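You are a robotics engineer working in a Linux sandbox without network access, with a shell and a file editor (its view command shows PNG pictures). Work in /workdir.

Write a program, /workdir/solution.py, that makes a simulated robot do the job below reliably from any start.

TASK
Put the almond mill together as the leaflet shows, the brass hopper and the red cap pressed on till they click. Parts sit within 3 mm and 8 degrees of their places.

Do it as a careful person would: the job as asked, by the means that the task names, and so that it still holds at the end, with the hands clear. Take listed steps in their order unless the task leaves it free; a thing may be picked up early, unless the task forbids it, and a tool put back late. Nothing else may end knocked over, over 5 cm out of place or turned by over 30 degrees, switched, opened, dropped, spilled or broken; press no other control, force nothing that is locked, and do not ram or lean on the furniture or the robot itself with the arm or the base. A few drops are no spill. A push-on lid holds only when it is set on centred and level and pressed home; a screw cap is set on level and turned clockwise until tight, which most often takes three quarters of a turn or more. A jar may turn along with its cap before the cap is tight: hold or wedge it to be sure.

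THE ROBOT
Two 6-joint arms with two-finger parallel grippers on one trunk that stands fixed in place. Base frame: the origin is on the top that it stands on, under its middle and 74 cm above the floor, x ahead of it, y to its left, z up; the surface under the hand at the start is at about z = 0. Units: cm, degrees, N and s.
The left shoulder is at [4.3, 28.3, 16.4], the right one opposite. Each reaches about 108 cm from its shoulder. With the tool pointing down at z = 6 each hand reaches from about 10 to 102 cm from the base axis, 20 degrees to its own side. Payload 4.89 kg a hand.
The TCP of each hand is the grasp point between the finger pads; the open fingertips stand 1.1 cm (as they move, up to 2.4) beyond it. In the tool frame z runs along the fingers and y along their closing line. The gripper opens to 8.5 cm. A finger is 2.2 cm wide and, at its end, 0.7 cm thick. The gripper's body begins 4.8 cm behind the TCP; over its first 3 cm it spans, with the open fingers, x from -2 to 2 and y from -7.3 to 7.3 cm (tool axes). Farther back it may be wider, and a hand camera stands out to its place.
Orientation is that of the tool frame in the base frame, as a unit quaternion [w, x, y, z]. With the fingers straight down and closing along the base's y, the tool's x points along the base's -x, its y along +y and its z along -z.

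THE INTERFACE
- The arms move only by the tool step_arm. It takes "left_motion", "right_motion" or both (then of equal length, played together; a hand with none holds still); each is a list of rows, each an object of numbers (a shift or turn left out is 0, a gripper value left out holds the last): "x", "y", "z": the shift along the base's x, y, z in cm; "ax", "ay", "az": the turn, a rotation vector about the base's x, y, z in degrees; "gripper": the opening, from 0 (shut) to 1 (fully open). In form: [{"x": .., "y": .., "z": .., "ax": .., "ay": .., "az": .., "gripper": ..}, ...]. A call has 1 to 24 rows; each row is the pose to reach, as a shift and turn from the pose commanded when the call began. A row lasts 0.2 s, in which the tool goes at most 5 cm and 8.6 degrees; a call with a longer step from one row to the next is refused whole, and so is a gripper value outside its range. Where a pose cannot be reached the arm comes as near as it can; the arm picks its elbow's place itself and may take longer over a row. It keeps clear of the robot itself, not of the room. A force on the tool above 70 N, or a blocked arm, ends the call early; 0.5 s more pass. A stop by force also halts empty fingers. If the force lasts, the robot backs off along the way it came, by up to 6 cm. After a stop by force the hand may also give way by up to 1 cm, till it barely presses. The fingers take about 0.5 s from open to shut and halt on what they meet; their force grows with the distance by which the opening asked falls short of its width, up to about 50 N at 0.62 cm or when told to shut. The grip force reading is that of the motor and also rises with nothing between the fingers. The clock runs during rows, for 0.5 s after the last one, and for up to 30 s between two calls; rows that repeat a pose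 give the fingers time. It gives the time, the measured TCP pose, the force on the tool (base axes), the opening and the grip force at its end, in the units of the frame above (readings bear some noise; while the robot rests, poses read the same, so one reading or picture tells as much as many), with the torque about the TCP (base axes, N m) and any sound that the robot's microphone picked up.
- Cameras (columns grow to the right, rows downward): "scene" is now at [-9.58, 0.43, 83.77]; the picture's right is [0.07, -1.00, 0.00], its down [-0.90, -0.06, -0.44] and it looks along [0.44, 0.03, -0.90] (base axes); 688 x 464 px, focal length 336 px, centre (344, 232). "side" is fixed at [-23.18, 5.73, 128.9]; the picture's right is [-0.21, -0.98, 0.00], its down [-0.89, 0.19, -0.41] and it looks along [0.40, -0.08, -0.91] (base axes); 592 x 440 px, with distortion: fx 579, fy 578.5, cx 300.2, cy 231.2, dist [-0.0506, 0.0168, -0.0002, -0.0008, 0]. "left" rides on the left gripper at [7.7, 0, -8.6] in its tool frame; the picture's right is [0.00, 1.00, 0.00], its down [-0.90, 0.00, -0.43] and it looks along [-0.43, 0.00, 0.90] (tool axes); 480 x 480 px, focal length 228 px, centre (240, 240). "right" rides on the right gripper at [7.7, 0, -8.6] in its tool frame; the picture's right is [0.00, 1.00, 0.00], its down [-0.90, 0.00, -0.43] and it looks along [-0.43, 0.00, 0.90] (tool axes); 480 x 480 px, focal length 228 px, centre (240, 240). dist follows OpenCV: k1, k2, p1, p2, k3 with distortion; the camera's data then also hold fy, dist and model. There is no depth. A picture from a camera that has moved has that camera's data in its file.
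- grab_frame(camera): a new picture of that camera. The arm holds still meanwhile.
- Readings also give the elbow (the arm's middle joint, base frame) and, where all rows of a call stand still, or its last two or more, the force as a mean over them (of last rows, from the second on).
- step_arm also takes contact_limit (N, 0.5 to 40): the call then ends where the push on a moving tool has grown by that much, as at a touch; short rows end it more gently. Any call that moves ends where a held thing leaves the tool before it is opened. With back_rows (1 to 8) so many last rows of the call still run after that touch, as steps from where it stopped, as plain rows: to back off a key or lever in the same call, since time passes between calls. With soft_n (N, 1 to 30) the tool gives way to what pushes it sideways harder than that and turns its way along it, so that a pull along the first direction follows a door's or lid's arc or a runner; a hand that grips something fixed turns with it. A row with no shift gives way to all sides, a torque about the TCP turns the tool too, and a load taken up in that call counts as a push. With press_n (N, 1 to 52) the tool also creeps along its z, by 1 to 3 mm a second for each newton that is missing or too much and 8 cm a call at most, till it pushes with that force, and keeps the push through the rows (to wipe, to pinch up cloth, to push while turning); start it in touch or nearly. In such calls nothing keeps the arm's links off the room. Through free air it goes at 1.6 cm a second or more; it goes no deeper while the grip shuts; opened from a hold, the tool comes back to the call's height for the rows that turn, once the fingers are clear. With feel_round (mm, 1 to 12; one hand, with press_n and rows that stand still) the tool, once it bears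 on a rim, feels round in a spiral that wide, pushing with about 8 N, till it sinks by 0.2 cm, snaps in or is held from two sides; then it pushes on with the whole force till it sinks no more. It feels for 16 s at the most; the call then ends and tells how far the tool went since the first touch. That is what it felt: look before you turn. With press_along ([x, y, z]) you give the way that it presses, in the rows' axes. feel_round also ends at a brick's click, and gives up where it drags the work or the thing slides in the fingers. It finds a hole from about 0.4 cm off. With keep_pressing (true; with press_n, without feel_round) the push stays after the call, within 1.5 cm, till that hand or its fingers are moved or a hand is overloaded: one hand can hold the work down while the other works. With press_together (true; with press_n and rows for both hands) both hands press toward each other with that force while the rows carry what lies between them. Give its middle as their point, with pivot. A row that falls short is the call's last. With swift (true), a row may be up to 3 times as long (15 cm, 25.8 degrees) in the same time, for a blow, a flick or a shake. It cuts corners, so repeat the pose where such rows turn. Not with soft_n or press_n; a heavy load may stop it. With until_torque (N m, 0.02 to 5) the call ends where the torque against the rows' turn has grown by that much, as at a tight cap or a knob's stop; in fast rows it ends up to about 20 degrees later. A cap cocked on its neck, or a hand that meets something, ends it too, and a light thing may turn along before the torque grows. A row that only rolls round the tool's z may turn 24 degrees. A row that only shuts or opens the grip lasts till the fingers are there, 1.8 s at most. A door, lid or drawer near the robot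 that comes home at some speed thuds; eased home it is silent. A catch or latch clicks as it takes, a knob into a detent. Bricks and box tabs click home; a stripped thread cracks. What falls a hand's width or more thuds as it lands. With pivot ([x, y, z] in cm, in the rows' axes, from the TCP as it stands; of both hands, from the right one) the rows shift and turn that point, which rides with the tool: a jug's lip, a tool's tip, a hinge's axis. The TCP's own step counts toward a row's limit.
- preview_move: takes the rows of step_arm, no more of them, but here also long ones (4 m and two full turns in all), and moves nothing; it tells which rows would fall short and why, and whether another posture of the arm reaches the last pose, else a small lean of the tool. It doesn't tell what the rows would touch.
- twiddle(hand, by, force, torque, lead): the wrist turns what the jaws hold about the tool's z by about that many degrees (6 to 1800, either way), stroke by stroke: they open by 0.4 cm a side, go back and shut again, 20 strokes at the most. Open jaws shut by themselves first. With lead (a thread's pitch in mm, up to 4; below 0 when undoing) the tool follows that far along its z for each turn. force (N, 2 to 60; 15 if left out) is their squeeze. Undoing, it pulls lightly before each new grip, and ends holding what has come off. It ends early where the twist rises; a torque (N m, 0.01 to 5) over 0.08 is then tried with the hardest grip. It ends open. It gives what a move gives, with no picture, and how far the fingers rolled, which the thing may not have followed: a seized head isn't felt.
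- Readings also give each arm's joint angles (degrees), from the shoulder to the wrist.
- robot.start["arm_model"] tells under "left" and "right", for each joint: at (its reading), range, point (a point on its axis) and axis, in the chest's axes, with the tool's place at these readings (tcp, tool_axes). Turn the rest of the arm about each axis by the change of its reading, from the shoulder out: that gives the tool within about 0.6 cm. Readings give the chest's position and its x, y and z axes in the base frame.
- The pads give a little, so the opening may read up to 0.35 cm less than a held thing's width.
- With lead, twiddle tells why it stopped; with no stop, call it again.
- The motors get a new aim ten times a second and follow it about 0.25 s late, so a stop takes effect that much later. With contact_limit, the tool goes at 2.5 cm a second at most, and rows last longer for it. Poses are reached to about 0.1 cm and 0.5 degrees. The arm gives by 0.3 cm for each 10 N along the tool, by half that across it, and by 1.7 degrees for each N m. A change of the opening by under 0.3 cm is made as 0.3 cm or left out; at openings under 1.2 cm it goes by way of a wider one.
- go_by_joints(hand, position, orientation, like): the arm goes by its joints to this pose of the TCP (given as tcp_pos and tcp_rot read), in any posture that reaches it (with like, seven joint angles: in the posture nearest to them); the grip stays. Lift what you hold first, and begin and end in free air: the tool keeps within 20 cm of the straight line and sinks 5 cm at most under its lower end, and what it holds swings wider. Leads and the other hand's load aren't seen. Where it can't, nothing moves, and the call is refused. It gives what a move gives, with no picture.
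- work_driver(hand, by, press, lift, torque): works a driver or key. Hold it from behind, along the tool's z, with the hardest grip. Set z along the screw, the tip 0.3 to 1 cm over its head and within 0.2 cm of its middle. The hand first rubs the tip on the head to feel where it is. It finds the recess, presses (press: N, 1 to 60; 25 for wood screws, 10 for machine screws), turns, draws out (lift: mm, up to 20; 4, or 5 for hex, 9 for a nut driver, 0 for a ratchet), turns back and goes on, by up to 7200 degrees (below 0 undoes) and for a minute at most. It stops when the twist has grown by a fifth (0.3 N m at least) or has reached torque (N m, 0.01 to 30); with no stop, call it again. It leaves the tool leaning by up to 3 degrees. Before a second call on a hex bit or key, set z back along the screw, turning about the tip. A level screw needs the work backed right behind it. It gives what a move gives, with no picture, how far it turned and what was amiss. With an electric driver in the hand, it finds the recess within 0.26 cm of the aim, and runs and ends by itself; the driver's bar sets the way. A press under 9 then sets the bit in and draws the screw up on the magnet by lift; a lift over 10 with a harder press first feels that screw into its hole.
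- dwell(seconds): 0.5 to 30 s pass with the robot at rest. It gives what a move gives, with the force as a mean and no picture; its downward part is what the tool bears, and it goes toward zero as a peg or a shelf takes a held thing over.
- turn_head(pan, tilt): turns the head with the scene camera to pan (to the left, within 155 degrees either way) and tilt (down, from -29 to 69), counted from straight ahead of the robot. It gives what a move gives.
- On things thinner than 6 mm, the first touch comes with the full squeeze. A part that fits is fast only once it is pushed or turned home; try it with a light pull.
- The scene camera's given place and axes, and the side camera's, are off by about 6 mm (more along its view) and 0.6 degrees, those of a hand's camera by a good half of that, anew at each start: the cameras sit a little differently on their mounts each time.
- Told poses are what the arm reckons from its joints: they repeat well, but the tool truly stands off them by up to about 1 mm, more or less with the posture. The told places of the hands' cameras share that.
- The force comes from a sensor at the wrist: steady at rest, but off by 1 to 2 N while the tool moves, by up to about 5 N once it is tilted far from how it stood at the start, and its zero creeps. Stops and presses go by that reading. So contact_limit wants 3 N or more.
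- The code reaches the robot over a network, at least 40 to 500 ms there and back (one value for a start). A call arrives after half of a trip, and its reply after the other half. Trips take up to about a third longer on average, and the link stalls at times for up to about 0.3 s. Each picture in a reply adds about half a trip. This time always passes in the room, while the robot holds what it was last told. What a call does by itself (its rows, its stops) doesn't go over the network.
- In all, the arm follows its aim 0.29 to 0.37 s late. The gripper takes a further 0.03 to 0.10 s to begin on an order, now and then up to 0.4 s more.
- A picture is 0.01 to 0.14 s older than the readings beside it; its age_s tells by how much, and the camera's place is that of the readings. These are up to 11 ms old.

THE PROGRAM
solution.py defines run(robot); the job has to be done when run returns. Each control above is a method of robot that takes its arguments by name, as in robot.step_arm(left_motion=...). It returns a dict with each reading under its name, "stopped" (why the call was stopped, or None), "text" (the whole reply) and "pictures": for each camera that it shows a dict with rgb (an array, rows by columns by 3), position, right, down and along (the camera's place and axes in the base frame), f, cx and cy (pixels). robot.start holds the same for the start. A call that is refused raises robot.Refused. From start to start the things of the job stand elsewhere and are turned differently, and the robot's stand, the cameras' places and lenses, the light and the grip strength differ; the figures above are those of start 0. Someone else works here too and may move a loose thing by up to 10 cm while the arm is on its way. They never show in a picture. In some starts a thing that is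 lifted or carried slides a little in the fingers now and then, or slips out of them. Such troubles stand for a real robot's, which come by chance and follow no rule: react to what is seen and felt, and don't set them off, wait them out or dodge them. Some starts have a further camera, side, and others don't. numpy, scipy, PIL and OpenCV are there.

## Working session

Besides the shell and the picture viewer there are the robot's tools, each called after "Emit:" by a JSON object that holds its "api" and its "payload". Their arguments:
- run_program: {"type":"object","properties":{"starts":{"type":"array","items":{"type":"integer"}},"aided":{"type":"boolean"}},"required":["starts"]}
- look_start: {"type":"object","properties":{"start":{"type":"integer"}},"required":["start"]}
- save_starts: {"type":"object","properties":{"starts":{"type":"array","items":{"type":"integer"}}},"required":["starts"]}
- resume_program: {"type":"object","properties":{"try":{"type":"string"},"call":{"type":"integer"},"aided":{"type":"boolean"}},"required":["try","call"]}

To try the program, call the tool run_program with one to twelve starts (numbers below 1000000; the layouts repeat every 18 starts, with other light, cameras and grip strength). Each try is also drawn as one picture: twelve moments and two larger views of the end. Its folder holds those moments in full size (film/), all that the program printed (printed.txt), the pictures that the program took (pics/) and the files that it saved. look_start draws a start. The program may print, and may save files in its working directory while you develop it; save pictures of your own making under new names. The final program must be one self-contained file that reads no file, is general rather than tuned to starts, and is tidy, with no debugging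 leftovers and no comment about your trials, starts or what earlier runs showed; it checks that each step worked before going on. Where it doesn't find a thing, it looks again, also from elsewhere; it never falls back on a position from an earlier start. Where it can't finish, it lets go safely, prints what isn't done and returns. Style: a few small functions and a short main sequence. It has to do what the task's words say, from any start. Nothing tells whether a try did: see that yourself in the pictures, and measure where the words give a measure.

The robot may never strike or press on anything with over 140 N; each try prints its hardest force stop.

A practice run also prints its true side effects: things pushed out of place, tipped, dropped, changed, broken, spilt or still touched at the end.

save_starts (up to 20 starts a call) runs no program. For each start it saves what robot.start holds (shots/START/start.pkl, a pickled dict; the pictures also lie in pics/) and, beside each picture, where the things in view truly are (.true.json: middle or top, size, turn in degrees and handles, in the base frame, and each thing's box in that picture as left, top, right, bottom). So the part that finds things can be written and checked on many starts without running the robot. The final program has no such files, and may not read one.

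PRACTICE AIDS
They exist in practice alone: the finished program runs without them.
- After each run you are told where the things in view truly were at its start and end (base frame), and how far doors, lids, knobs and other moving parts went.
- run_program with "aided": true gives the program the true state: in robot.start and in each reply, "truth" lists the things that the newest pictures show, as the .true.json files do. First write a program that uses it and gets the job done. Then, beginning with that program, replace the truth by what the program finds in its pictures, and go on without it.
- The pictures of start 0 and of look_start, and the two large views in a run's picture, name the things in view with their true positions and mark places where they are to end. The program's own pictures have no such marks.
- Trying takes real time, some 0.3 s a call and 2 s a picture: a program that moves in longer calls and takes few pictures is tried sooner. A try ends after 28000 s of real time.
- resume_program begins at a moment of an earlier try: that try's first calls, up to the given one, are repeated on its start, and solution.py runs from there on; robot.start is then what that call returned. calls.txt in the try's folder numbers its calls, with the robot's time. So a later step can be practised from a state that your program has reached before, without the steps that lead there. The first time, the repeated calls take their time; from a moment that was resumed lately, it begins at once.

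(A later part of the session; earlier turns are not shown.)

```bash
cd /workdir && ls -la . src dev runs && cat src/a_geometry.py src/b_models.py
```

```text
.:
total 60
drwxr-xr-x  8 agent agent  4096 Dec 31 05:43 .
drwxr-xr-x 22 root  root   4096 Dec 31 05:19 ..
drwxr-xr-x  2 agent agent  4096 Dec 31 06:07 dev
drwxr-xr-x  2 agent agent  4096 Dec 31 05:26 pics
drwxr-xr-x 25 agent agent  4096 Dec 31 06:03 runs
drwxr-xr-x 25 agent agent  4096 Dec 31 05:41 shots
-rw-r--r--  1 agent agent 23000 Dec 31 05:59 solution.py
drwxr-xr-x  2 agent agent  4096 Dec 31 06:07 src
drwxr-xr-x  3 agent agent  4096 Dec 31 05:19 start0
-rw-r--r--  1 agent agent   772 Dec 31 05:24 tab.py

dev:
total 76
drwxr-xr-x 2 agent agent  4096 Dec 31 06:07 .
drwxr-xr-x 8 agent agent  4096 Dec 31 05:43 ..
-rw-r--r-- 1 agent agent  2036 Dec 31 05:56 cal0.py
-rw-r--r-- 1 agent agent 24118 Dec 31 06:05 cal1.pkl
-rw-r--r-- 1 agent agent   705 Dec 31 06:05 cal1.py
-rw-r--r-- 1 agent agent  2862 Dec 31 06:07 dims.py
-rw-r--r-- 1 agent agent  3898 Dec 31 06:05 dv.py
-rw-r--r-- 1 agent agent  2286 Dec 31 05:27 lib0.py
-rw-r--r-- 1 agent agent   455 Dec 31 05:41 lm.py
-rw-r--r-- 1 agent agent   974 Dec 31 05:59 logger.py
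-rw-r--r-- 1 agent agent   955 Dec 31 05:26 mont.py
-rw-r--r-- 1 agent agent   821 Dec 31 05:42 ortho.py
-rw-r--r-- 1 agent agent   286 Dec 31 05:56 pr.sh
-rw-r--r-- 1 agent agent  1611 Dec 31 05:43 vz.py

runs:
total 100
drwxr-xr-x 25 agent agent 4096 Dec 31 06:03 .
drwxr-xr-x  8 agent agent 4096 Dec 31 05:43 ..
drwxr-xr-x  4 agent agent 4096 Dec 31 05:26 002_start0
drwxr-xr-x  4 agent agent 4096 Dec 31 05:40 003_start10
drwxr-xr-x  4 agent agent 4096 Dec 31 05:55 005_start1000
drwxr-xr-x  4 agent agent 4096 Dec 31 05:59 006_start1
drwxr-xr-x  4 agent agent 4096 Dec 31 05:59 006_start1000
drwxr-xr-x  4 agent agent 4096 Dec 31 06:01 007_start108
drwxr-xr-x  4 agent agent 4096 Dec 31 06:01 007_start109
drwxr-xr-x  4 agent agent 4096 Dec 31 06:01 007_start110
drwxr-xr-x  4 agent agent 4096 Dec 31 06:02 007_start111
drwxr-xr-x  4 agent agent 4096 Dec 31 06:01 007_start112
drwxr-xr-x  4 agent agent 4096 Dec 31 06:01 007_start113
drwxr-xr-x  4 agent agent 4096 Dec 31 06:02 007_start114
drwxr-xr-x  4 agent agent 4096 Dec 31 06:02 007_start115
drwxr-xr-x  4 agent agent 4096 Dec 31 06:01 007_start116
drwxr-xr-x  4 agent agent 4096 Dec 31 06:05 008_start117
drwxr-xr-x  4 agent agent 4096 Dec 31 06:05 008_start118
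drwxr-xr-x  4 agent agent 4096 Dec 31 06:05 008_start119
drwxr-xr-x  4 agent agent 4096 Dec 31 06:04 008_start120
drwxr-xr-x  4 agent agent 4096 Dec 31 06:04 008_start121
drwxr-xr-x  4 agent agent 4096 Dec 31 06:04 008_start122
drwxr-xr-x  4 agent agent 4096 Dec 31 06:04 008_start123
drwxr-xr-x  4 agent agent 4096 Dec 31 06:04 008_start124
drwxr-xr-x  4 agent agent 4096 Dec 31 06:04 008_start125

src:
total 36
drwxr-xr-x 2 agent agent 4096 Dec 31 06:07 .
drwxr-xr-x 8 agent agent 4096 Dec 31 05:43 ..
-rw-r--r-- 1 agent agent 7623 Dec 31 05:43 a_geometry.py
-rw-r--r-- 1 agent agent 2912 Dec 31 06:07 b_models.py
-rw-r--r-- 1 agent agent 5971 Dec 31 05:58 c_vision.py
-rw-r--r-- 1 agent agent 4243 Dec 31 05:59 e_hand.py
"""Assemble the almond mill in the leaflet's order.

Every part has a small solid model. Its edges are fitted to the hand cameras' pictures to find the
part on the bench, in the fingers and on the mill. Units: cm, degrees, N. Poses are 4x4 matrices.
"""
import itertools

import cv2
import numpy as np
from scipy.spatial.transform import Rotation

UP = np.array([0.0, 0.0, 1.0])


# ---------------------------------------------------------------- poses

def shift(x=0.0, y=0.0, z=0.0):
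    pose = np.eye(4)
    pose[:3, 3] = x, y, z
    return pose


def turn(x=0.0, y=0.0, z=0.0):
    pose = np.eye(4)
    pose[:3, :3] = cv2.Rodrigues(np.radians(np.array([x, y, z], float)))[0]
    return pose


def inverse(pose):
    return np.linalg.inv(pose)


def apply(pose, points):
    return np.asarray(points) @ pose[:3, :3].T + pose[:3, 3]


def unit(vectors):
    return vectors / (np.linalg.norm(vectors, axis=-1, keepdims=True) + 1e-12)


def nudged(pose, step):
    """The pose shifted by step[:3] and turned about its own origin by step[3:], in outer axes."""
    result = turn(*step[3:]) @ pose
    result[:3, 3] = pose[:3, 3] + step[:3]
    return result


def step_between(start, end):
    rotation = Rotation.from_matrix(end[:3, :3] @ start[:3, :3].T)
    return np.r_[end[:3, 3] - start[:3, 3], rotation.as_rotvec(degrees=True)]


def distance(a, b):
    return np.linalg.norm(a[:3, 3] - b[:3, 3])


def tilt_of(pose):
    return np.degrees(np.arccos(np.clip(pose[2, 2], -1, 1)))


def levelled(pose):
    """The pose turned the shortest way until its z points up."""
    return nudged(pose, np.r_[0, 0, 0, unit(np.cross(pose[:3, 2], UP) + [1e-9, 0, 0]) * tilt_of(pose)])


def yaw_of(pose):
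    level = levelled(pose)
    return np.degrees(np.arctan2(level[1, 0], level[0, 0]))


def wrap(angle, period=360):
    return (angle + period / 2) % period - period / 2


# ---------------------------------------------------------------- solid models

def resample(line, spacing):
    """Evenly spaced points of a polyline, with its direction at each."""
    steps = np.diff(line, axis=0)
    run = np.r_[0, np.cumsum(np.linalg.norm(steps, axis=1))]
    count = max(1, round(run[-1] / spacing))
    at = (np.arange(count) + 0.5) * run[-1] / count
    index = np.searchsorted(run, at) - 1
    directions = unit(steps[index])
    return line[index] + directions * (at - run[index])[:, None], directions


class Solid:
    """An upright rectangular core, or a hexagon, grown by the radii of a (z, radius) profile."""
    AZIMUTHS = np.radians(np.arange(2.5, 360, 5))
    NORMALS = np.c_[np.cos(AZIMUTHS), np.sin(AZIMUTHS)]

    def __init__(self, *profile, core=(0, 0), at=(0, 0), hexagon=False, cut=False):
        self.profile = np.array(profile, float)
        self.core, self.at, self.hexagon, self.cut = core, at, hexagon, cut

    def depth(self, points):
        """How far the points lie inside; below zero outside."""
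        x = np.abs(points[..., 0] - self.at[0]) - self.core[0]
        y = np.abs(points[..., 1] - self.at[1]) - self.core[1]
        if self.hexagon:
            radius = np.maximum(x, 0.5 * x + 0.866 * y)
        else:
            radius = np.sqrt(np.maximum(x, 0) ** 2 + np.maximum(y, 0) ** 2) + np.minimum(np.maximum(x, y), 0)
        z, (heights, radii) = points[..., 2], self.profile.T
        return np.minimum(np.interp(z, heights, radii) - radius, np.minimum(z - heights[0], heights[-1] - z))

    def ring(self, z, radius):
        if self.hexagon:
            corner = (self.AZIMUTHS // (np.pi / 3) + 0.5) * np.pi / 3
            flat = np.c_[np.cos(corner), np.sin(corner)] * radius / 0.866
        else:
            flat = np.sign(self.NORMALS) * self.core + radius * self.NORMALS
        return np.c_[flat + self.at, np.full(len(flat), z)]

    def creases(self, spacing):
        """Rows of point and direction along the rims."""
        slopes = unit(np.diff(self.profile, axis=0))
        sharp = np.r_[True, (slopes[1:] * slopes[:-1]).sum(1) < 0.8, True]
        rings = [self.ring(*node) for node in self.profile[sharp]]
        return np.vstack([np.hstack(resample(np.vstack([ring, ring[:1]]), spacing)) for ring in rings])

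    def wall(self, spacing):
        """Rows of point and outward normal on the side wall."""
        return np.vstack([np.c_[self.ring(*node), self.NORMALS * dz, np.full(len(self.NORMALS), -dr)]
                          for node, (dz, dr) in zip(*resample(self.profile, spacing))])


def disc(z0, z1, radius, **options):
    return Solid((z0, radius), (z1, radius), **options)


def block(z0, z1, half_x, half_y, corner=0.01, **options):
    return disc(z0, z1, corner, core=(half_x - corner, half_y - corner), **options)


class Shape:
    """Solids added and cut in turn, with the edges that a camera can see of them."""

    def __init__(self, *solids, spacing=0.3, clear=False):
        self.solids, self.clear, self.seen = solids, clear, {}
        creases = np.vstack([solid.creases(spacing) for solid in solids])
        angles = np.radians(np.arange(15, 360, 30))[:, None, None]
        around = np.cos(angles) * np.cross(creases[:, 3:], UP) + np.sin(angles) * UP
        self.creases = creases[(self.depth(creases[:, :3] + 0.02 * around) > 0).sum(0) % 6 != 0]
        wall = np.vstack([solid.wall(spacing) for solid in solids if not solid.cut])
        self.wall = wall[np.abs(self.depth(wall[:, :3])) < 0.01]
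        self.points = np.vstack([self.creases[:, :3], self.wall[::5, :3]])
        self.low, self.high = self.points.min(0), self.points.max(0)
        self.middle, self.size = (self.low + self.high) / 2, np.linalg.norm(self.high - self.low)
        scatter = np.random.default_rng(0).uniform(self.low, self.high, (4000, 3))
        self.body = scatter[self.depth(scatter) > 0.06][:40]

    def depth(self, points):
        depth = self.solids[0].depth(points)
        for solid in self.solids[1:]:
            depth = np.minimum(depth, -solid.depth(points)) if solid.cut else np.maximum(depth, solid.depth(points))
        return depth

    def hides(self, points, eye):
        """Which of the points this shape hides from the eye (all in the shape's frame)."""
        hidden = np.zeros(len(points), bool)
        rays = unit(eye - points)
        nearest = ((self.middle - points) * rays).sum(1)
        near = np.linalg.norm(points + rays * nearest[:, None] - self.middle, axis=1) < self.size / 2
        if near.any() and not self.clear:
            run = np.maximum(nearest[near] + np.linspace(-0.5, 0.5, 48)[:, None] * self.size, 0.1)
            hidden[near] = self.depth(points[near] + run[..., None] * rays[near]).max(0) > 0.012
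        return hidden

    def edges(self, eye):
        """Points and directions of the rims and outlines seen from the eye."""
        rays = unit(eye - self.wall[:, :3])
        grazing = np.abs((rays * self.wall[:, 3:]).sum(1)) < 0.044 * np.hypot(rays[:, 0], rays[:, 1]) + 0.004
        outline = np.c_[self.wall[grazing, :3], unit(np.cross(self.wall[grazing, 3:], rays[grazing]))]
        edges = np.vstack([self.creases, outline])
        edges = edges[~self.hides(edges[:, :3], eye)]
        return edges[:, :3], edges[:, 3:]

    def sketch(self, eye):
        """A few of the edges, remembered for each rough place of the eye."""
        key = tuple(np.round(unit(eye - self.middle) * 5))
        if key not in self.seen:
            points, directions = self.edges(self.middle + unit(np.array(key)) * (16 + self.size))
            chosen = np.linspace(0, len(points) - 1, 80).astype(int)
            self.seen[key] = points[chosen], directions[chosen]
        return self.seen[key]
from a_geometry import *  # DEV


FOOT = Shape(block(0, 1.2, 6, 6, 1.5), block(1.2, 2.7, 5.35, 5.35, 1.4), block(1.2, 2.7, 3, 3, cut=True), spacing=0.6)
CUP = Shape(block(0, 5.5, 2.9, 2.9, 0.3), block(0.3, 5.5, 2.6, 2.6, cut=True), spacing=0.4, clear=True)
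HOUSING = Shape(block(0, 0.8, 2.5, 2.5, 0.3), block(0.8, 1.3, 2.9, 2.9, 0.5), disc(1.3, 2.5, 2.5),
                disc(1.3, 2.5, 1.95, hexagon=True, cut=True), disc(0, 1.3, 1.7, cut=True),
                block(0, 1.3, 1.8, 0.3), disc(0, 1.3, 0.92), disc(0, 1.3, 0.6, cut=True))
RING = Shape(disc(0, 2.2, 1.85, hexagon=True), disc(0, 2.2, 1.38, cut=True), spacing=0.2)
SPINDLE = Shape(disc(0, 8.8, 0.5), Solid((1.2, 1.2), (3.2, 0.7)), block(8.8, 10, 0.38, 0.38),
                disc(10, 10.8, 0.3), spacing=0.2)
HOPPER = Shape(disc(0, 6.2, 2.85), disc(0, 2.3, 2.6, cut=True),
               Solid((2.3, 1.45), (2.6, 1.45), (3.8, 2.6), (6.2, 2.6), cut=True))
LID = Shape(disc(0, 0.6, 2.5), Solid((0.6, 2.85), (0.9, 2.85), (1.15, 1.1)), disc(1.15, 2, 1.1),
            disc(0, 0.6, 2.2, cut=True), disc(0.6, 2, 0.6, cut=True), spacing=0.25)
CRANK = Shape(disc(0, 1.2, 1), block(0.7, 1.1, 3.6, 0.6, at=(3.6, 0)), disc(0.7, 1.1, 0.9, at=(7.2, 0)),
              disc(1.1, 3.6, 0.38, at=(7.2, 0)), block(0, 1.2, 0.45, 0.45, cut=True), spacing=0.25)
CAP = Shape(Solid((0, 0.9), (1.3, 0.9), (1.5, 0.7)), disc(0, 1, 0.37, cut=True), spacing=0.12)
GRIP = Shape(Solid((0, 0.8), (1.4, 1.25), (2.6, 1.3), (3.1, 1.18), (3.35, 0.93), (3.52, 0.55), (3.6, 0.01)),
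             disc(0, 2.6, 0.47, cut=True), spacing=0.1)
PARTS_BOARD = Shape(block(0, 1, 12, 11.5, 1.5), disc(1, 2.4, 1.1, at=(6, -5.5)), spacing=1)
CRANK_BOARD = Shape(block(0, 1, 12, 11.5, 1.5), spacing=1)
LEAFLET = Shape(block(-0.3, 0, 15, 21), spacing=1.5)
PAD = Shape(block(0, 0.68, 1.1, 1.875, 0.5), spacing=0.15)


def tip_reach(width):
    """How far the fingertips stand beyond the TCP at this opening."""
    return np.sqrt(5.75 ** 2 - (width / 2 - 0.55) ** 2) - 3.3


def pad_poses(width):
    return [turn(z=half) @ shift(0, width / 2, tip_reach(width) - 1.875) @ turn(x=-90) for half in (0, 180)]


def gripper_blocks(width):
    """The gripper as convex blocks in the tool frame, each as its 2 x 2 x 2 corners."""
    y, tip = width / 2, tip_reach(width)
    sections = [((tip, 1.1, y, y + 0.75), (tip - 1.2, 1.1, y, y + 1.35)),
                ((tip - 1.2, 1.1, y, y + 1.35), (tip - 3.8, 1.1, y, y + 1.5)),
                ((tip - 3.8, 1.4, y, y + 1.7), (tip - 5.3, 1.4, y, y + 3.2)),
                ((tip - 3.9, 1.95, y + 0.2, y + 1.5), (-7.5, 1.95, 0.6, 2.4)),
                ((tip - 5.3, 1.4, y + 1.7, y + 3.2), (-9, 1.4, 4.2, 6.3 + width / 12)),
                ((-6.2, 2, 0, 3.5), (-9, 3.75, 0, 4.2))]
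    return np.array([[[[(x, side * across, z) for x in (-half, half)] for across in span] for z, half, *span in pair]
                     for pair in sections for side in (1, -1)])
```

```bash
cd /workdir && cat src/c_vision.py src/e_hand.py dev/logger.py dev/dv.py dev/lm.py
```

```text
from b_models import *  # DEV


# ---------------------------------------------------------------- pictures

def sample(image, pixels):
    pixels = pixels.astype(np.float32)
    return cv2.remap(image, pixels[..., 0], pixels[..., 1], cv2.INTER_CUBIC)


class View:
    """A picture with its camera's pose, its colour gradients and the mask of what the gripper leaves free."""
    BINS = 12

    def __init__(self, picture, hand=None):
        self.hand, self.rgb = hand, np.ascontiguousarray(picture["rgb"])
        self.focal, self.centre = picture["f"], np.array([picture["cx"], picture["cy"]]) - 0.5
        self.told = np.eye(4)
        self.told[:3] = np.c_[picture["right"], picture["down"], picture["along"], picture["position"]]
        self.free = np.zeros(self.rgb.shape[:2], np.uint8)
        self.free[4:-4, 4:-4] = 1
        self.place(hand.mount_error if hand else np.eye(4))
        if hand:
            self.tool, self.width = self.told @ inverse(hand.told_mount), hand.width
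            for corners in gripper_blocks(self.width):
                outline = cv2.convexHull(self.project(apply(self.tool, corners.reshape(-1, 3))).astype(np.int32))
                cv2.fillConvexPoly(self.free, outline, 0)
            self.free = cv2.erode(self.free, np.ones((5, 5), np.uint8))
        lab = cv2.cvtColor(self.rgb.astype(np.float32) / 255, cv2.COLOR_RGB2Lab) * np.float32([1, 1.4, 1.4])
        lab = cv2.GaussianBlur(lab, (0, 0), 0.6)
        self.gx, self.gy = (cv2.Sobel(lab, -1, *order, scale=0.125) for order in ((1, 0), (0, 1)))
        self.noise = 0.05 + 2 * float(np.median((self.gx ** 2 + self.gy ** 2)[::3, ::3].sum(2)))
        self.maps = {}

    def place(self, mount_error):
        self.camera = self.told @ mount_error
        self.to_camera, self.eye = inverse(self.camera), self.camera[:3, 3]

    def project(self, points):
        local = apply(self.to_camera, points)
        return local[..., :2] / np.maximum(local[..., 2:], 0.3) * self.focal + self.centre

    def project_edges(self, points, directions):
        pixels = self.project(points)
        return pixels, unit(self.project(points + 0.05 * directions) - pixels)[:, ::-1] * [-1, 1]

    def cells(self, pixels):
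        columns, rows = np.moveaxis(np.rint(pixels).astype(np.int32), -1, 0)
        return np.clip(rows, 0, self.free.shape[0] - 1), np.clip(columns, 0, self.free.shape[1] - 1)

    def sees(self, points, others=()):
        seen = self.free[self.cells(self.project(points))] > 0
        for shape, pose in others:
            local = inverse(pose)
            seen &= ~shape.hides(apply(local, points), apply(local, self.eye))
        return seen

    def edges_of(self, shape, pose, others=()):
        points, directions = shape.edges(apply(inverse(pose), self.eye))
        seen = self.sees(apply(pose, points), others) | (shape is PAD)
        return points[seen], directions[seen]

    def match(self, pose, edges, reach):
        """For each edge point: its normal, where along it the picture has an edge, and how good that is."""
        pixels, normals = self.project_edges(apply(pose, edges[0]), edges[1] @ pose[:3, :3].T)
        offsets = np.arange(-2 * reach - 0.5, 2 * reach + 0.6, 0.5)
        along = pixels[:, None] + offsets[:, None] * normals[:, None]
        gx, gy = sample(self.gx, along), sample(self.gy, along)
        across = ((gx * normals[:, :1, None] + gy * normals[:, 1:, None]) ** 2).sum(2)
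        quality = across / (across + self.noise) * (across / ((gx ** 2 + gy ** 2).sum(2) + 1e-9)) ** 3
        before, here, after = across[:, :-2], across[:, 1:-1], across[:, 2:]
        peak = (here > before) & (here >= after)
        exact = offsets[1:-1] + peak * 0.25 * (after - before) / np.maximum(2 * here - before - after, 1e-9)
        quality = quality[:, 1:-1] * peak * np.exp(-0.5 * (exact / reach) ** 2)
        best = np.arange(len(pixels)), (quality * here ** 0.1).argmax(1)
        return normals, (pixels * normals).sum(1) + exact[best], quality[best]

    def equations(self, pose, edges, reach, pivot):
        """Weighted normal equations for a shift, and a turn about the pivot, that lay the edges on the picture's."""
        if not len(edges[0]):
            return np.zeros((6, 6)), np.zeros(6)
        normals, found, quality = self.match(pose, edges, reach)
        points = apply(pose, edges[0])
        pixels = self.project(points)
        slope = np.stack([((self.project(points + 0.01 * axis) - pixels) * normals).sum(1) / 0.01
                          for axis in np.eye(3)], 1)
        rows = np.c_[slope, np.radians(np.cross(points - pivot, slope))]
        return (rows.T * quality) @ rows, (rows.T * quality) @ (found - (pixels * normals).sum(1))


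def support(shape, pose, views, others=()):
    """The share of the shape's visible edges that the pictures bear out."""
    qualities = [np.zeros(10)]
    for view in views:
        edges = view.edges_of(shape, pose, others)
        if len(edges[0]):
            qualities.append(view.match(pose, edges, 1.0)[2])
    return np.concatenate(qualities).mean()


def stiffness(slack, axes=np.eye(4)):
    """The weight of a prior pose that may be off by these shifts and turns along the given axes."""
    frame = np.kron(np.eye(2), axes[:3, :3])
    return frame @ np.diag(4 / np.square(slack, dtype=float)) @ frame.T


def fit(shape, start, views, others=(), prior=stiffness([1, 1, 1, 15, 15, 15]), reaches=(2.5, 1.5, 1.0)):
    """The pose near the start at which the shape's edges lie best on those of the pictures."""
    pose = start
    for reach in reaches:
        edges = [view.edges_of(shape, pose, others) for view in views]
        for _ in range(4):
            terms = [view.equations(pose, seen, reach, pose[:3, 3]) for view, seen in zip(views, edges)]
            matrices, sides = zip(*terms, (prior, prior @ step_between(pose, start)))
            pose = nudged(pose, 1.3 * np.linalg.solve(sum(matrices), sum(sides)))
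    return pose
from c_vision import *  # DEV


# ---------------------------------------------------------------- hands

FINGERS_DOWN = turn(y=180)


class Trouble(Exception):
    """A step did not work as planned."""


def tool_pose(position, yaw=0.0, pitch=0.0):
    return shift(*position) @ turn(z=yaw) @ turn(y=pitch) @ FINGERS_DOWN


def tool_yaw(pose):
    return yaw_of(pose @ FINGERS_DOWN)


def tool_path(start, end, fractions):
    """Tool poses on the straight way from start to end; the wrist never turns through its far side."""
    first, last = (np.r_[pose[:3, 3], step_between(levelled(pose), pose)[3:], yaw_of(pose)]
                   for pose in (start @ FINGERS_DOWN, end @ FINGERS_DOWN))
    blends = [first + (last - first) * fraction for fraction in fractions]
    return [shift(*blend[:3]) @ turn(*blend[3:6]) @ turn(z=blend[6]) @ FINGERS_DOWN for blend in blends]


def tool_steps(start, end, stride, swing):
    """The way from start to end in steps of at most stride (cm) and swing (degrees)."""
    probes = tool_path(start, end, np.linspace(0, 1, 5))
    angle = 4 * max(np.linalg.norm(step_between(a, b)[3:]) for a, b in itertools.pairwise(probes))
    count = int(max(distance(start, end) / stride, angle / swing)) + 1
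    return tool_path(start, end, np.arange(1, count + 1) / count)


class Hand:
    """One arm with its gripper and camera."""

    def __init__(self, robot, side):
        self.robot, self.side, self.sign = robot, side, 1 if side == "left" else -1
        self.read(robot.start)
        self.aim, self.mount_error = self.pose, np.eye(4)
        self.told_mount = inverse(self.pose) @ View(robot.start["pictures"][side]).told

    def read(self, reply):
        self.pose = shift(*reply[f"{self.side}_tcp_pos"])
        self.pose[:3, :3] = Rotation.from_quat(np.roll(reply[f"{self.side}_tcp_rot"], -1)).as_matrix()
        self.width, self.force = reply[f"{self.side}_grip_width"], np.array(reply[f"{self.side}_wrist_force"])
        self.stopped, self.text = reply["stopped"] or "", reply["text"]

    def rows(self, poses, opening=None):
        grip = {} if opening is None else {"gripper": float(np.clip(opening / 8.5, 0, 1))}
        rows = [dict(zip(("x", "y", "z", "ax", "ay", "az"), step_between(self.aim, pose).tolist()), **grip)
                for pose in poses]
        return {f"{self.side}_motion": rows}

    def play(self, poses, opening=None, **options):
        """Go through the poses. True if nothing stopped the arm."""
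        for first in range(0, len(poses), 24):
            batch, start = poses[first:first + 24], self.aim
            self.read(self.robot.step_arm(**self.rows(batch, opening), **options))
            self.aim = batch[-1]
            miss = step_between(self.aim, self.pose)
            if "row's line" in self.stopped and distance(start, self.aim) > 0.05:
                way, gone = step_between(start, self.aim)[:3], step_between(start, self.pose)[:3]
                self.aim = tool_path(start, self.aim, [gone @ way / (way @ way)])[0]
            elif self.stopped or "press_n" in options or np.abs(miss / [1, 1, 1, 4, 4, 4]).max() > 0.7:
                self.aim = self.pose
            if self.stopped:
                return False
        return True

    def move(self, goal, opening=None, stride=3.5):
        """Go to the goal through free air, easing in at the end."""
        steps = [self.aim] + tool_steps(self.aim, goal, stride, 8)
        return self.play(steps[1:-1] + tool_path(steps[-2], goal, [0.75, 1, 1]), opening)

    def feel(self, goal, limit=4.0, stride=0.5):
        """Go slowly toward the goal until something is touched. True if the goal was reached."""
        return self.play(tool_steps(self.aim, goal, stride, 3), contact_limit=limit)

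    def grip(self, opening):
        return self.play([self.aim], opening)

    def reaches(self, *goals):
        poses = [self.aim]
        for goal in goals:
            poses += tool_steps(poses[-1], goal, 40, 70)
        try:
            return "short" not in self.robot.preview_move(**self.rows(poses[1:]))["text"]
        except self.robot.Refused:
            return False

    def view(self):
        return View(self.robot.grab_frame(camera=self.side)["pictures"][self.side], self)

# ---- practice logging
import pickle, time, sys
LOG=[]; TAG=['']
class Spy:
    def __init__(s,robot):
        s._r=robot; s.start=robot.start; s.Refused=robot.Refused; s.last=robot.start; s.n=0; s.t0=time.time(); s.busy=0
        LOG.append(dict(tag='start',start=robot.start))
    def __getattr__(s,name):
        f=getattr(s._r,name)
        def call(**k):
            t=time.time(); r=f(**k); s.n+=1; s.busy+=time.time()-t
            if name=='grab_frame':
                c=k['camera']; fr=sys._getframe(2)
                LOG.append(dict(tag=TAG[0],by=fr.f_code.co_name,side=c,pic=dict(r['pictures'][c]),w=s.last.get(c+'_grip_width'),truth=r.get('truth'),call=s.n))
            elif 'clock' in r: s.last=r
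            return r
        return call
def save_log():
    for l in LOG[1:]:
        if not isinstance(l['pic']['rgb'],bytes): l['pic']['rgb']=cv2.imencode('.png',np.ascontiguousarray(l['pic']['rgb']))[1].tobytes()
    pickle.dump(LOG,open('log.pkl','wb'))
from lm import *
import sys,time; sys.path.insert(0,'../src')
from c_vision import *
np.set_printoptions(precision=2,suppress=True,linewidth=170)
class H: pass
def tool_of(p,R):
    T=np.eye(4);T[:3,:3]=R;T[:3,3]=p; return T
def load(path):
    L=pickle.load(open(path,'rb')); hands={}
    for s in ('left','right'):
        h=hands[s]=H(); h.mount_error=np.eye(4); M=[]
        for l in L:
            if l['side']==s:
                p=l['pic']; M.append(inverse(tool_of(l['p'],l['R']))@tool_of(p['position'],np.c_[p['right'],p['down'],p['along']]))
        h.told_mount=np.median(M,0)
    def V(i):
        h=hands[L[i]['side']]; h.width=L[i]['w']; v=View(L[i]['pic'],h); v.i=i; return v
    return L,hands,V
def overlay(v,items,size=380,others=(),crop=None,text='',g=.75,full=False):
    px=np.vstack([v.project(apply(p,s.points)) for s,p in items]); c=(px.min(0)+px.max(0))/2; r=crop or max(np.ptp(px,axis=0))/2+7
    if full: c,r=np.array([239.5,239.5]),240
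    k=size/(2*r); M=np.array([[k,0,size/2-k*c[0]],[0,k,size/2-k*c[1]]])
    im=gam(cv2.warpAffine(v.rgb,M,(size,size),flags=cv2.INTER_CUBIC),g).copy()
    for s,p in items:
        e=v.edges_of(s,p,others)
        if len(e[0]):
            q=v.match(p,e,1.)[2]
            for u,w in zip(v.project(apply(p,e[0]))@M[:,:2].T+M[:,2],q): cv2.circle(im,(round(u[0]),round(u[1])),1 if size>250 and not full else 0,(0,255,0) if w>.35 else (255,0,255),-1)
    return lab(im,f'{getattr(v,"i","")} {text}')
SH={'mill foot':FOOT,'catch cup':CUP,'burr housing':HOUSING,'ring burr':RING,'burr spindle':SPINDLE,'hopper':HOPPER,'hopper lid':LID,'mill crank':CRANK,'spindle cap':CAP,'wooden grip':GRIP,'mill parts board':PARTS_BOARD,'crank board':CRANK_BOARD}
def true_pose(t):
    s=SH[t['name']]
    if 'board' in t['name']: return shift(*t['centre'][:2])@turn(z=t['yaw']+90)
    return shift(*t['centre'])@turn(z=t['yaw'])@shift(*-s.middle)
def tr(l,n): return [t for t in l['truth'] if t['name']==n][0]
from e_hand import *
import glob
class Run:
    def __init__(s,key):
        s.path=sorted(glob.glob(f'/workdir/runs/*{key}/log.pkl' if isinstance(key,str) else f'/workdir/runs/*_start{key}/log.pkl'))[-1]
        s.L=pickle.load(open(s.path,'rb')); s.start=s.L[0]['start']; s.hands={k:Hand(s,k) for k in('left','right')}; s.T={}
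        for l in s.L[:0:-1]: s.T.update({t['name']:t for t in l['truth'] or []})
    def V(s,i):
        l=s.L[i]; h=s.hands.get(l['side']); p=dict(l['pic']); p['rgb']=cv2.imdecode(np.frombuffer(p['rgb'],np.uint8),1)
        if h: h.width=l['w']
        v=View(p,h); v.i=i; return v
    def ids(s,side=None,*tags): return [i for i,l in enumerate(s.L) if i and side in(None,l['side']) and (not tags or l['tag'] in tags)]
def bundle(hand,views,bodies,reaches=(6,4,2.5,1.5,1,1),extra=None):
    """bodies: list of [shape,pose,prior]"""
    starts=[b[1] for b in bodies]; n=6+6*len(bodies)
    for reach in reaches:
        E=[[v.edges_of(b[0],b[1]) for b in bodies] for v in views]
        for it in range(3):
            M=np.zeros((n,n)); r=np.zeros(n); mount=hand.told_mount@hand.mount_error
            M[:6,:6]=stiffness([.5]*3+[.5]*3); r[:6]=M[:6,:6]@step_between(mount,hand.told_mount)
            for k,b in enumerate(bodies):
                sl=slice(6+6*k,12+6*k); M[sl,sl]+=b[2]; r[sl]+=b[2]@step_between(b[1],starts[k])
                for v,e in zip(views,E):
                    H,g=v.equations(b[1],e[k],reach,v.eye); J=np.zeros((6,n)); J[:,:6]=-np.kron(np.eye(2),v.tool[:3,:3])
                    A=np.eye(6); A[:3,3:]=np.radians(np.cross(np.eye(3),v.eye-b[1][:3,3])).T; J[:,sl]=A
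                    M+=J.T@H@J; r+=J.T@g
            x=np.linalg.solve(M,r); hand.mount_error=inverse(hand.told_mount)@nudged(mount,x[:6])
            for k,b in enumerate(bodies): b[1]=nudged(b[1],x[6+6*k:12+6*k])
            for v in views: v.place(hand.mount_error)
    return np.sqrt(np.diag(np.linalg.inv(M)))[:6]
import pickle,sys,numpy as np,cv2
def tile(ims,cols,out):
    h,w=ims[0].shape[:2]; M=np.zeros((h*((len(ims)+cols-1)//cols),w*cols,3),np.uint8)
    for k,i in enumerate(ims): M[k//cols*h:k//cols*h+i.shape[0],k%cols*w:k%cols*w+i.shape[1]]=i
    cv2.imwrite(out,M[...,::-1])
def lab(im,t):
    im=np.ascontiguousarray(im); cv2.putText(im,str(t),(2,12),0,.42,(255,255,0),1,cv2.LINE_AA); return im
def gam(im,g=.7): return (255*(im/255.)**g).astype(np.uint8)
```

```bash
cd /workdir && sed -n '/^# ---- practice logging/,$p' solution.py | tail -60; cat dev/cal1.py dev/dims.py dev/pr.sh; ls runs/007_start108 runs/007_start108/film; cat runs/007_start108/printed.txt | tail -40
```

```text
# ---- practice logging
import pickle, time, sys
LOG=[]; TAG=['']
class Spy:
    def __init__(s,robot):
        s._r=robot; s.start=robot.start; s.Refused=robot.Refused; s.last=robot.start; s.n=0; s.t0=time.time(); s.busy=0
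        LOG.append(dict(tag='start',start=robot.start))
    def __getattr__(s,name):
        f=getattr(s._r,name)
        def call(**k):
            t=time.time(); r=f(**k); s.n+=1; s.busy+=time.time()-t
            if name=='grab_frame':
                c=k['camera']; fr=sys._getframe(2)
                LOG.append(dict(tag=TAG[0],by=fr.f_code.co_name,side=c,pic=dict(r['pictures'][c]),w=s.last.get(c+'_grip_width'),truth=r.get('truth'),call=s.n))
            elif 'clock' in r: s.last=r
            return r
        return call
def save_log():
    for l in LOG[1:]:
        if not isinstance(l['pic']['rgb'],bytes): l['pic']['rgb']=cv2.imencode('.png',np.ascontiguousarray(l['pic']['rgb']))[1].tobytes()
    pickle.dump(LOG,open('log.pkl','wb'))
def run(robot):
    robot=Spy(robot)
    try:
        hands=[Hand(robot,s) for s in ('left','right')]
        T={t['name']:t for t in robot.start['truth']}
        def shot(h,tag):
            TAG[0]=tag; robot.grab_frame(camera=h.side); T.update({t['name']:t for t in LOG[-1]['truth']})
            if h.stopped or 'short' in h.text: print(tag,h.stopped,[l for l in h.text.split('\n') if 'short' in l])
        for h in hands:
            h.move(tool_pose([*h.pose[:2,3],34])); h.move(tool_pose([40,38*h.sign,31]))
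        for h,names in zip(hands,(['catch cup','burr housing','ring burr','burr spindle'],['hopper','hopper lid','mill crank','spindle cap','wooden grip'])):
            s=h.sign; f=np.array(T['mill foot']['centre'])*[1,1,0]
            shot(h,'survey')
            for p in ([29,24*s,29],[40,12*s,31]): h.move(tool_pose(p)); shot(h,'survey')
            for p in (tool_pose(f+[0,0,16]),tool_pose(f+[0,-4*s,17],-75*s)): h.move(p); shot(h,'foot')
            for n in names:
                c=np.array(T[n]['centre'])*[1,1,0]
                for d in ([8,7*s,16],[1,-7*s,16]):
                    g=tool_pose(c+d+[0,0,3*(n in('hopper','burr spindle'))])
                    if h.reaches(g): h.move(g); shot(h,n)
                    else: print('no reach',n,g[:3,3])
            h.move(tool_pose([40,38*s,31]))
    finally: save_log(); print('real',time.time()-robot.t0)
from dv import *
from multiprocessing import Pool
def job(s):
    R=Run(s); out={}
    for side,h in R.hands.items():
        V=[R.V(i) for i in R.ids(side)]
        B=[[SH[n],true_pose(R.T[n]),stiffness([.2,.2,.02,.05,.05,2])] for n in('mill foot','mill parts board','crank board')]
        B[0][1][2,3]=0
        sd=bundle(h,V,B); out[side]=(h.mount_error,[b[1] for b in B])
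        if s<112: print(s,side,step_between(h.told_mount,h.told_mount@h.mount_error),(h.told_mount@h.mount_error)[:3,3],sd,step_between(true_pose(R.T['mill foot']),B[0][1]),[round(support(b[0],b[1],V),2) for b in B])
    return s,out
cv2.setNumThreads(1)
pickle.dump(dict(Pool(2).map(job,range(108,126))),open('cal1.pkl','wb'))
from dv import *
def groups(shape,P,T):
    g=np.full(len(P),-1); N=np.zeros((len(P),3)); names={}
    for si,s in enumerate(shape.solids):
        zz=np.clip(P[:,2],s.profile[0,0],s.profile[-1,0]); pr=s.profile.copy(); t=Solid((-99,pr[0,1]),*pr,(99,pr[-1,1]),core=s.core,at=s.at,hexagon=s.hexagon)
        on=(abs(t.depth(P))<.012)&(abs(zz-P[:,2])<1e-6)
        n=-unit(np.stack([t.depth(P+[1e-3,0,0])-t.depth(P),t.depth(P+[0,1e-3,0])-t.depth(P),0*zz],1))
        for k,(z,r) in enumerate(s.profile):
            m=on&(abs(P[:,2]-z)<1e-6)&(g<0); g[m]=si*100+k*2; N[m]=n[m]; names[si*100+k*2]=f's{si} z{z} r{r+s.core[1]:.2f}'
            if k+1<len(pr):
                m=on&(P[:,2]>z+1e-6)&(P[:,2]<pr[k+1,0]-1e-6)&(g<0); g[m]=si*100+k*2+1; N[m]=n[m]; names[si*100+k*2+1]=f's{si} wall{z} r{r+s.core[1]:.2f}'
    return g,N,names
class Acc:
    def __init__(s): s.D={}; s.names={}
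    def add(s,shape,pose,v,others=()):
        e=v.edges_of(shape,pose,others)
        if not len(e[0]): return
        g,N,nm=groups(shape,*e); s.names.update(nm)
        n,f,q=v.match(pose,e,1.5); P=apply(pose,e[0]); px=v.project(P)
        J=np.stack([((v.project(P+.01*d)-px)*n).sum(1)/.01 for d in (N@pose[:3,:3].T,pose[:3,2])],1)
        for k in set(g): s.D.setdefault(k,[]).append(np.c_[J,f-(px*n).sum(1),q][g==k])
    def report(s,title):
        print(title)
        for k in sorted(s.D):
            D=np.vstack(s.D[k]); w=D[:,3]
            if k<0 or len(D)<30: continue
            x=np.zeros(2)
            for it in range(10):
                ww=w/(1+((D[:,2]-D[:,:2]@x)/.5)**2); M=(D[:,:2].T*ww)@D[:,:2]; M[1,1]+=1e9*(k%2)+.002*M[0,0]+1e-6; x=np.linalg.solve(M,(D[:,:2].T*ww)@D[:,2])
            print(f'   {s.names[k]:22} n{len(D):6} q{w.mean():.2f} dr {x[0]:+.3f} dz {x[1]:+.3f}')
if __name__=='__main__':
    C=pickle.load(open('cal1.pkl','rb')); names=[n for n in SH if any(a in n for a in sys.argv[1:])]; A={n:Acc() for n in names}; pads=[]
    for s in C:
        R=Run(s)
        for side,h in R.hands.items():
            h.mount_error=C[s][side][0]
            if 'pad' in sys.argv:
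                V=[R.V(i) for i in R.ids(side)[:3]]; o=[]
                for v in V: v.told=h.told_mount; v.place(h.mount_error)
                for p in pad_poses(v.width): o+=list(step_between(p,fit(PAD,p,V,prior=stiffness([.3,.3,.001,.01,.01,.01])))[:2])
                pads.append(o)
            for n in names:
                t=R.T[n]; I=R.ids(side,'foot' if n=='mill foot' else 'survey' if 'board' in n else n)
                if t['tilt'] or not I: continue
                V=[R.V(i) for i in I]; p=true_pose(t); p[2,3]=t['foot_top_z'][0]
                p=fit(SH[n],p,V,prior=stiffness([.3,.3,.005,.05,.05,3]))
                for v in V: A[n].add(SH[n],p,v)
    if pads: print(np.mean(pads,0).round(3),np.std(pads,0).round(3))
    for n in names: A[n].report(n)
sed 's/the force on the tool changed by as much as was asked/TOUCH/g; s/; the commanded pose now lies on the row.s line, as far along as the tool got//g; s/.size.: [^]]*], //g; s/.name.: //g; s/.stops so far.: [^N]*N.,\?//; s/.stopped in row . ([a-z]* hand).: "[^"]*"//' $1/printed.txt
runs/007_start108:
calls.txt
film
film.png
log.pkl
pics
printed.txt
solution.py

runs/007_start108/film:
00_0s.png
01_5s.png
02_18s.png
03_24s.png
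04_31s.png
05_38s.png
06_48s.png
07_55s.png
08_62s.png
09_67s.png
10_80s.png
11_80s.png
real 75.24793457984924
```

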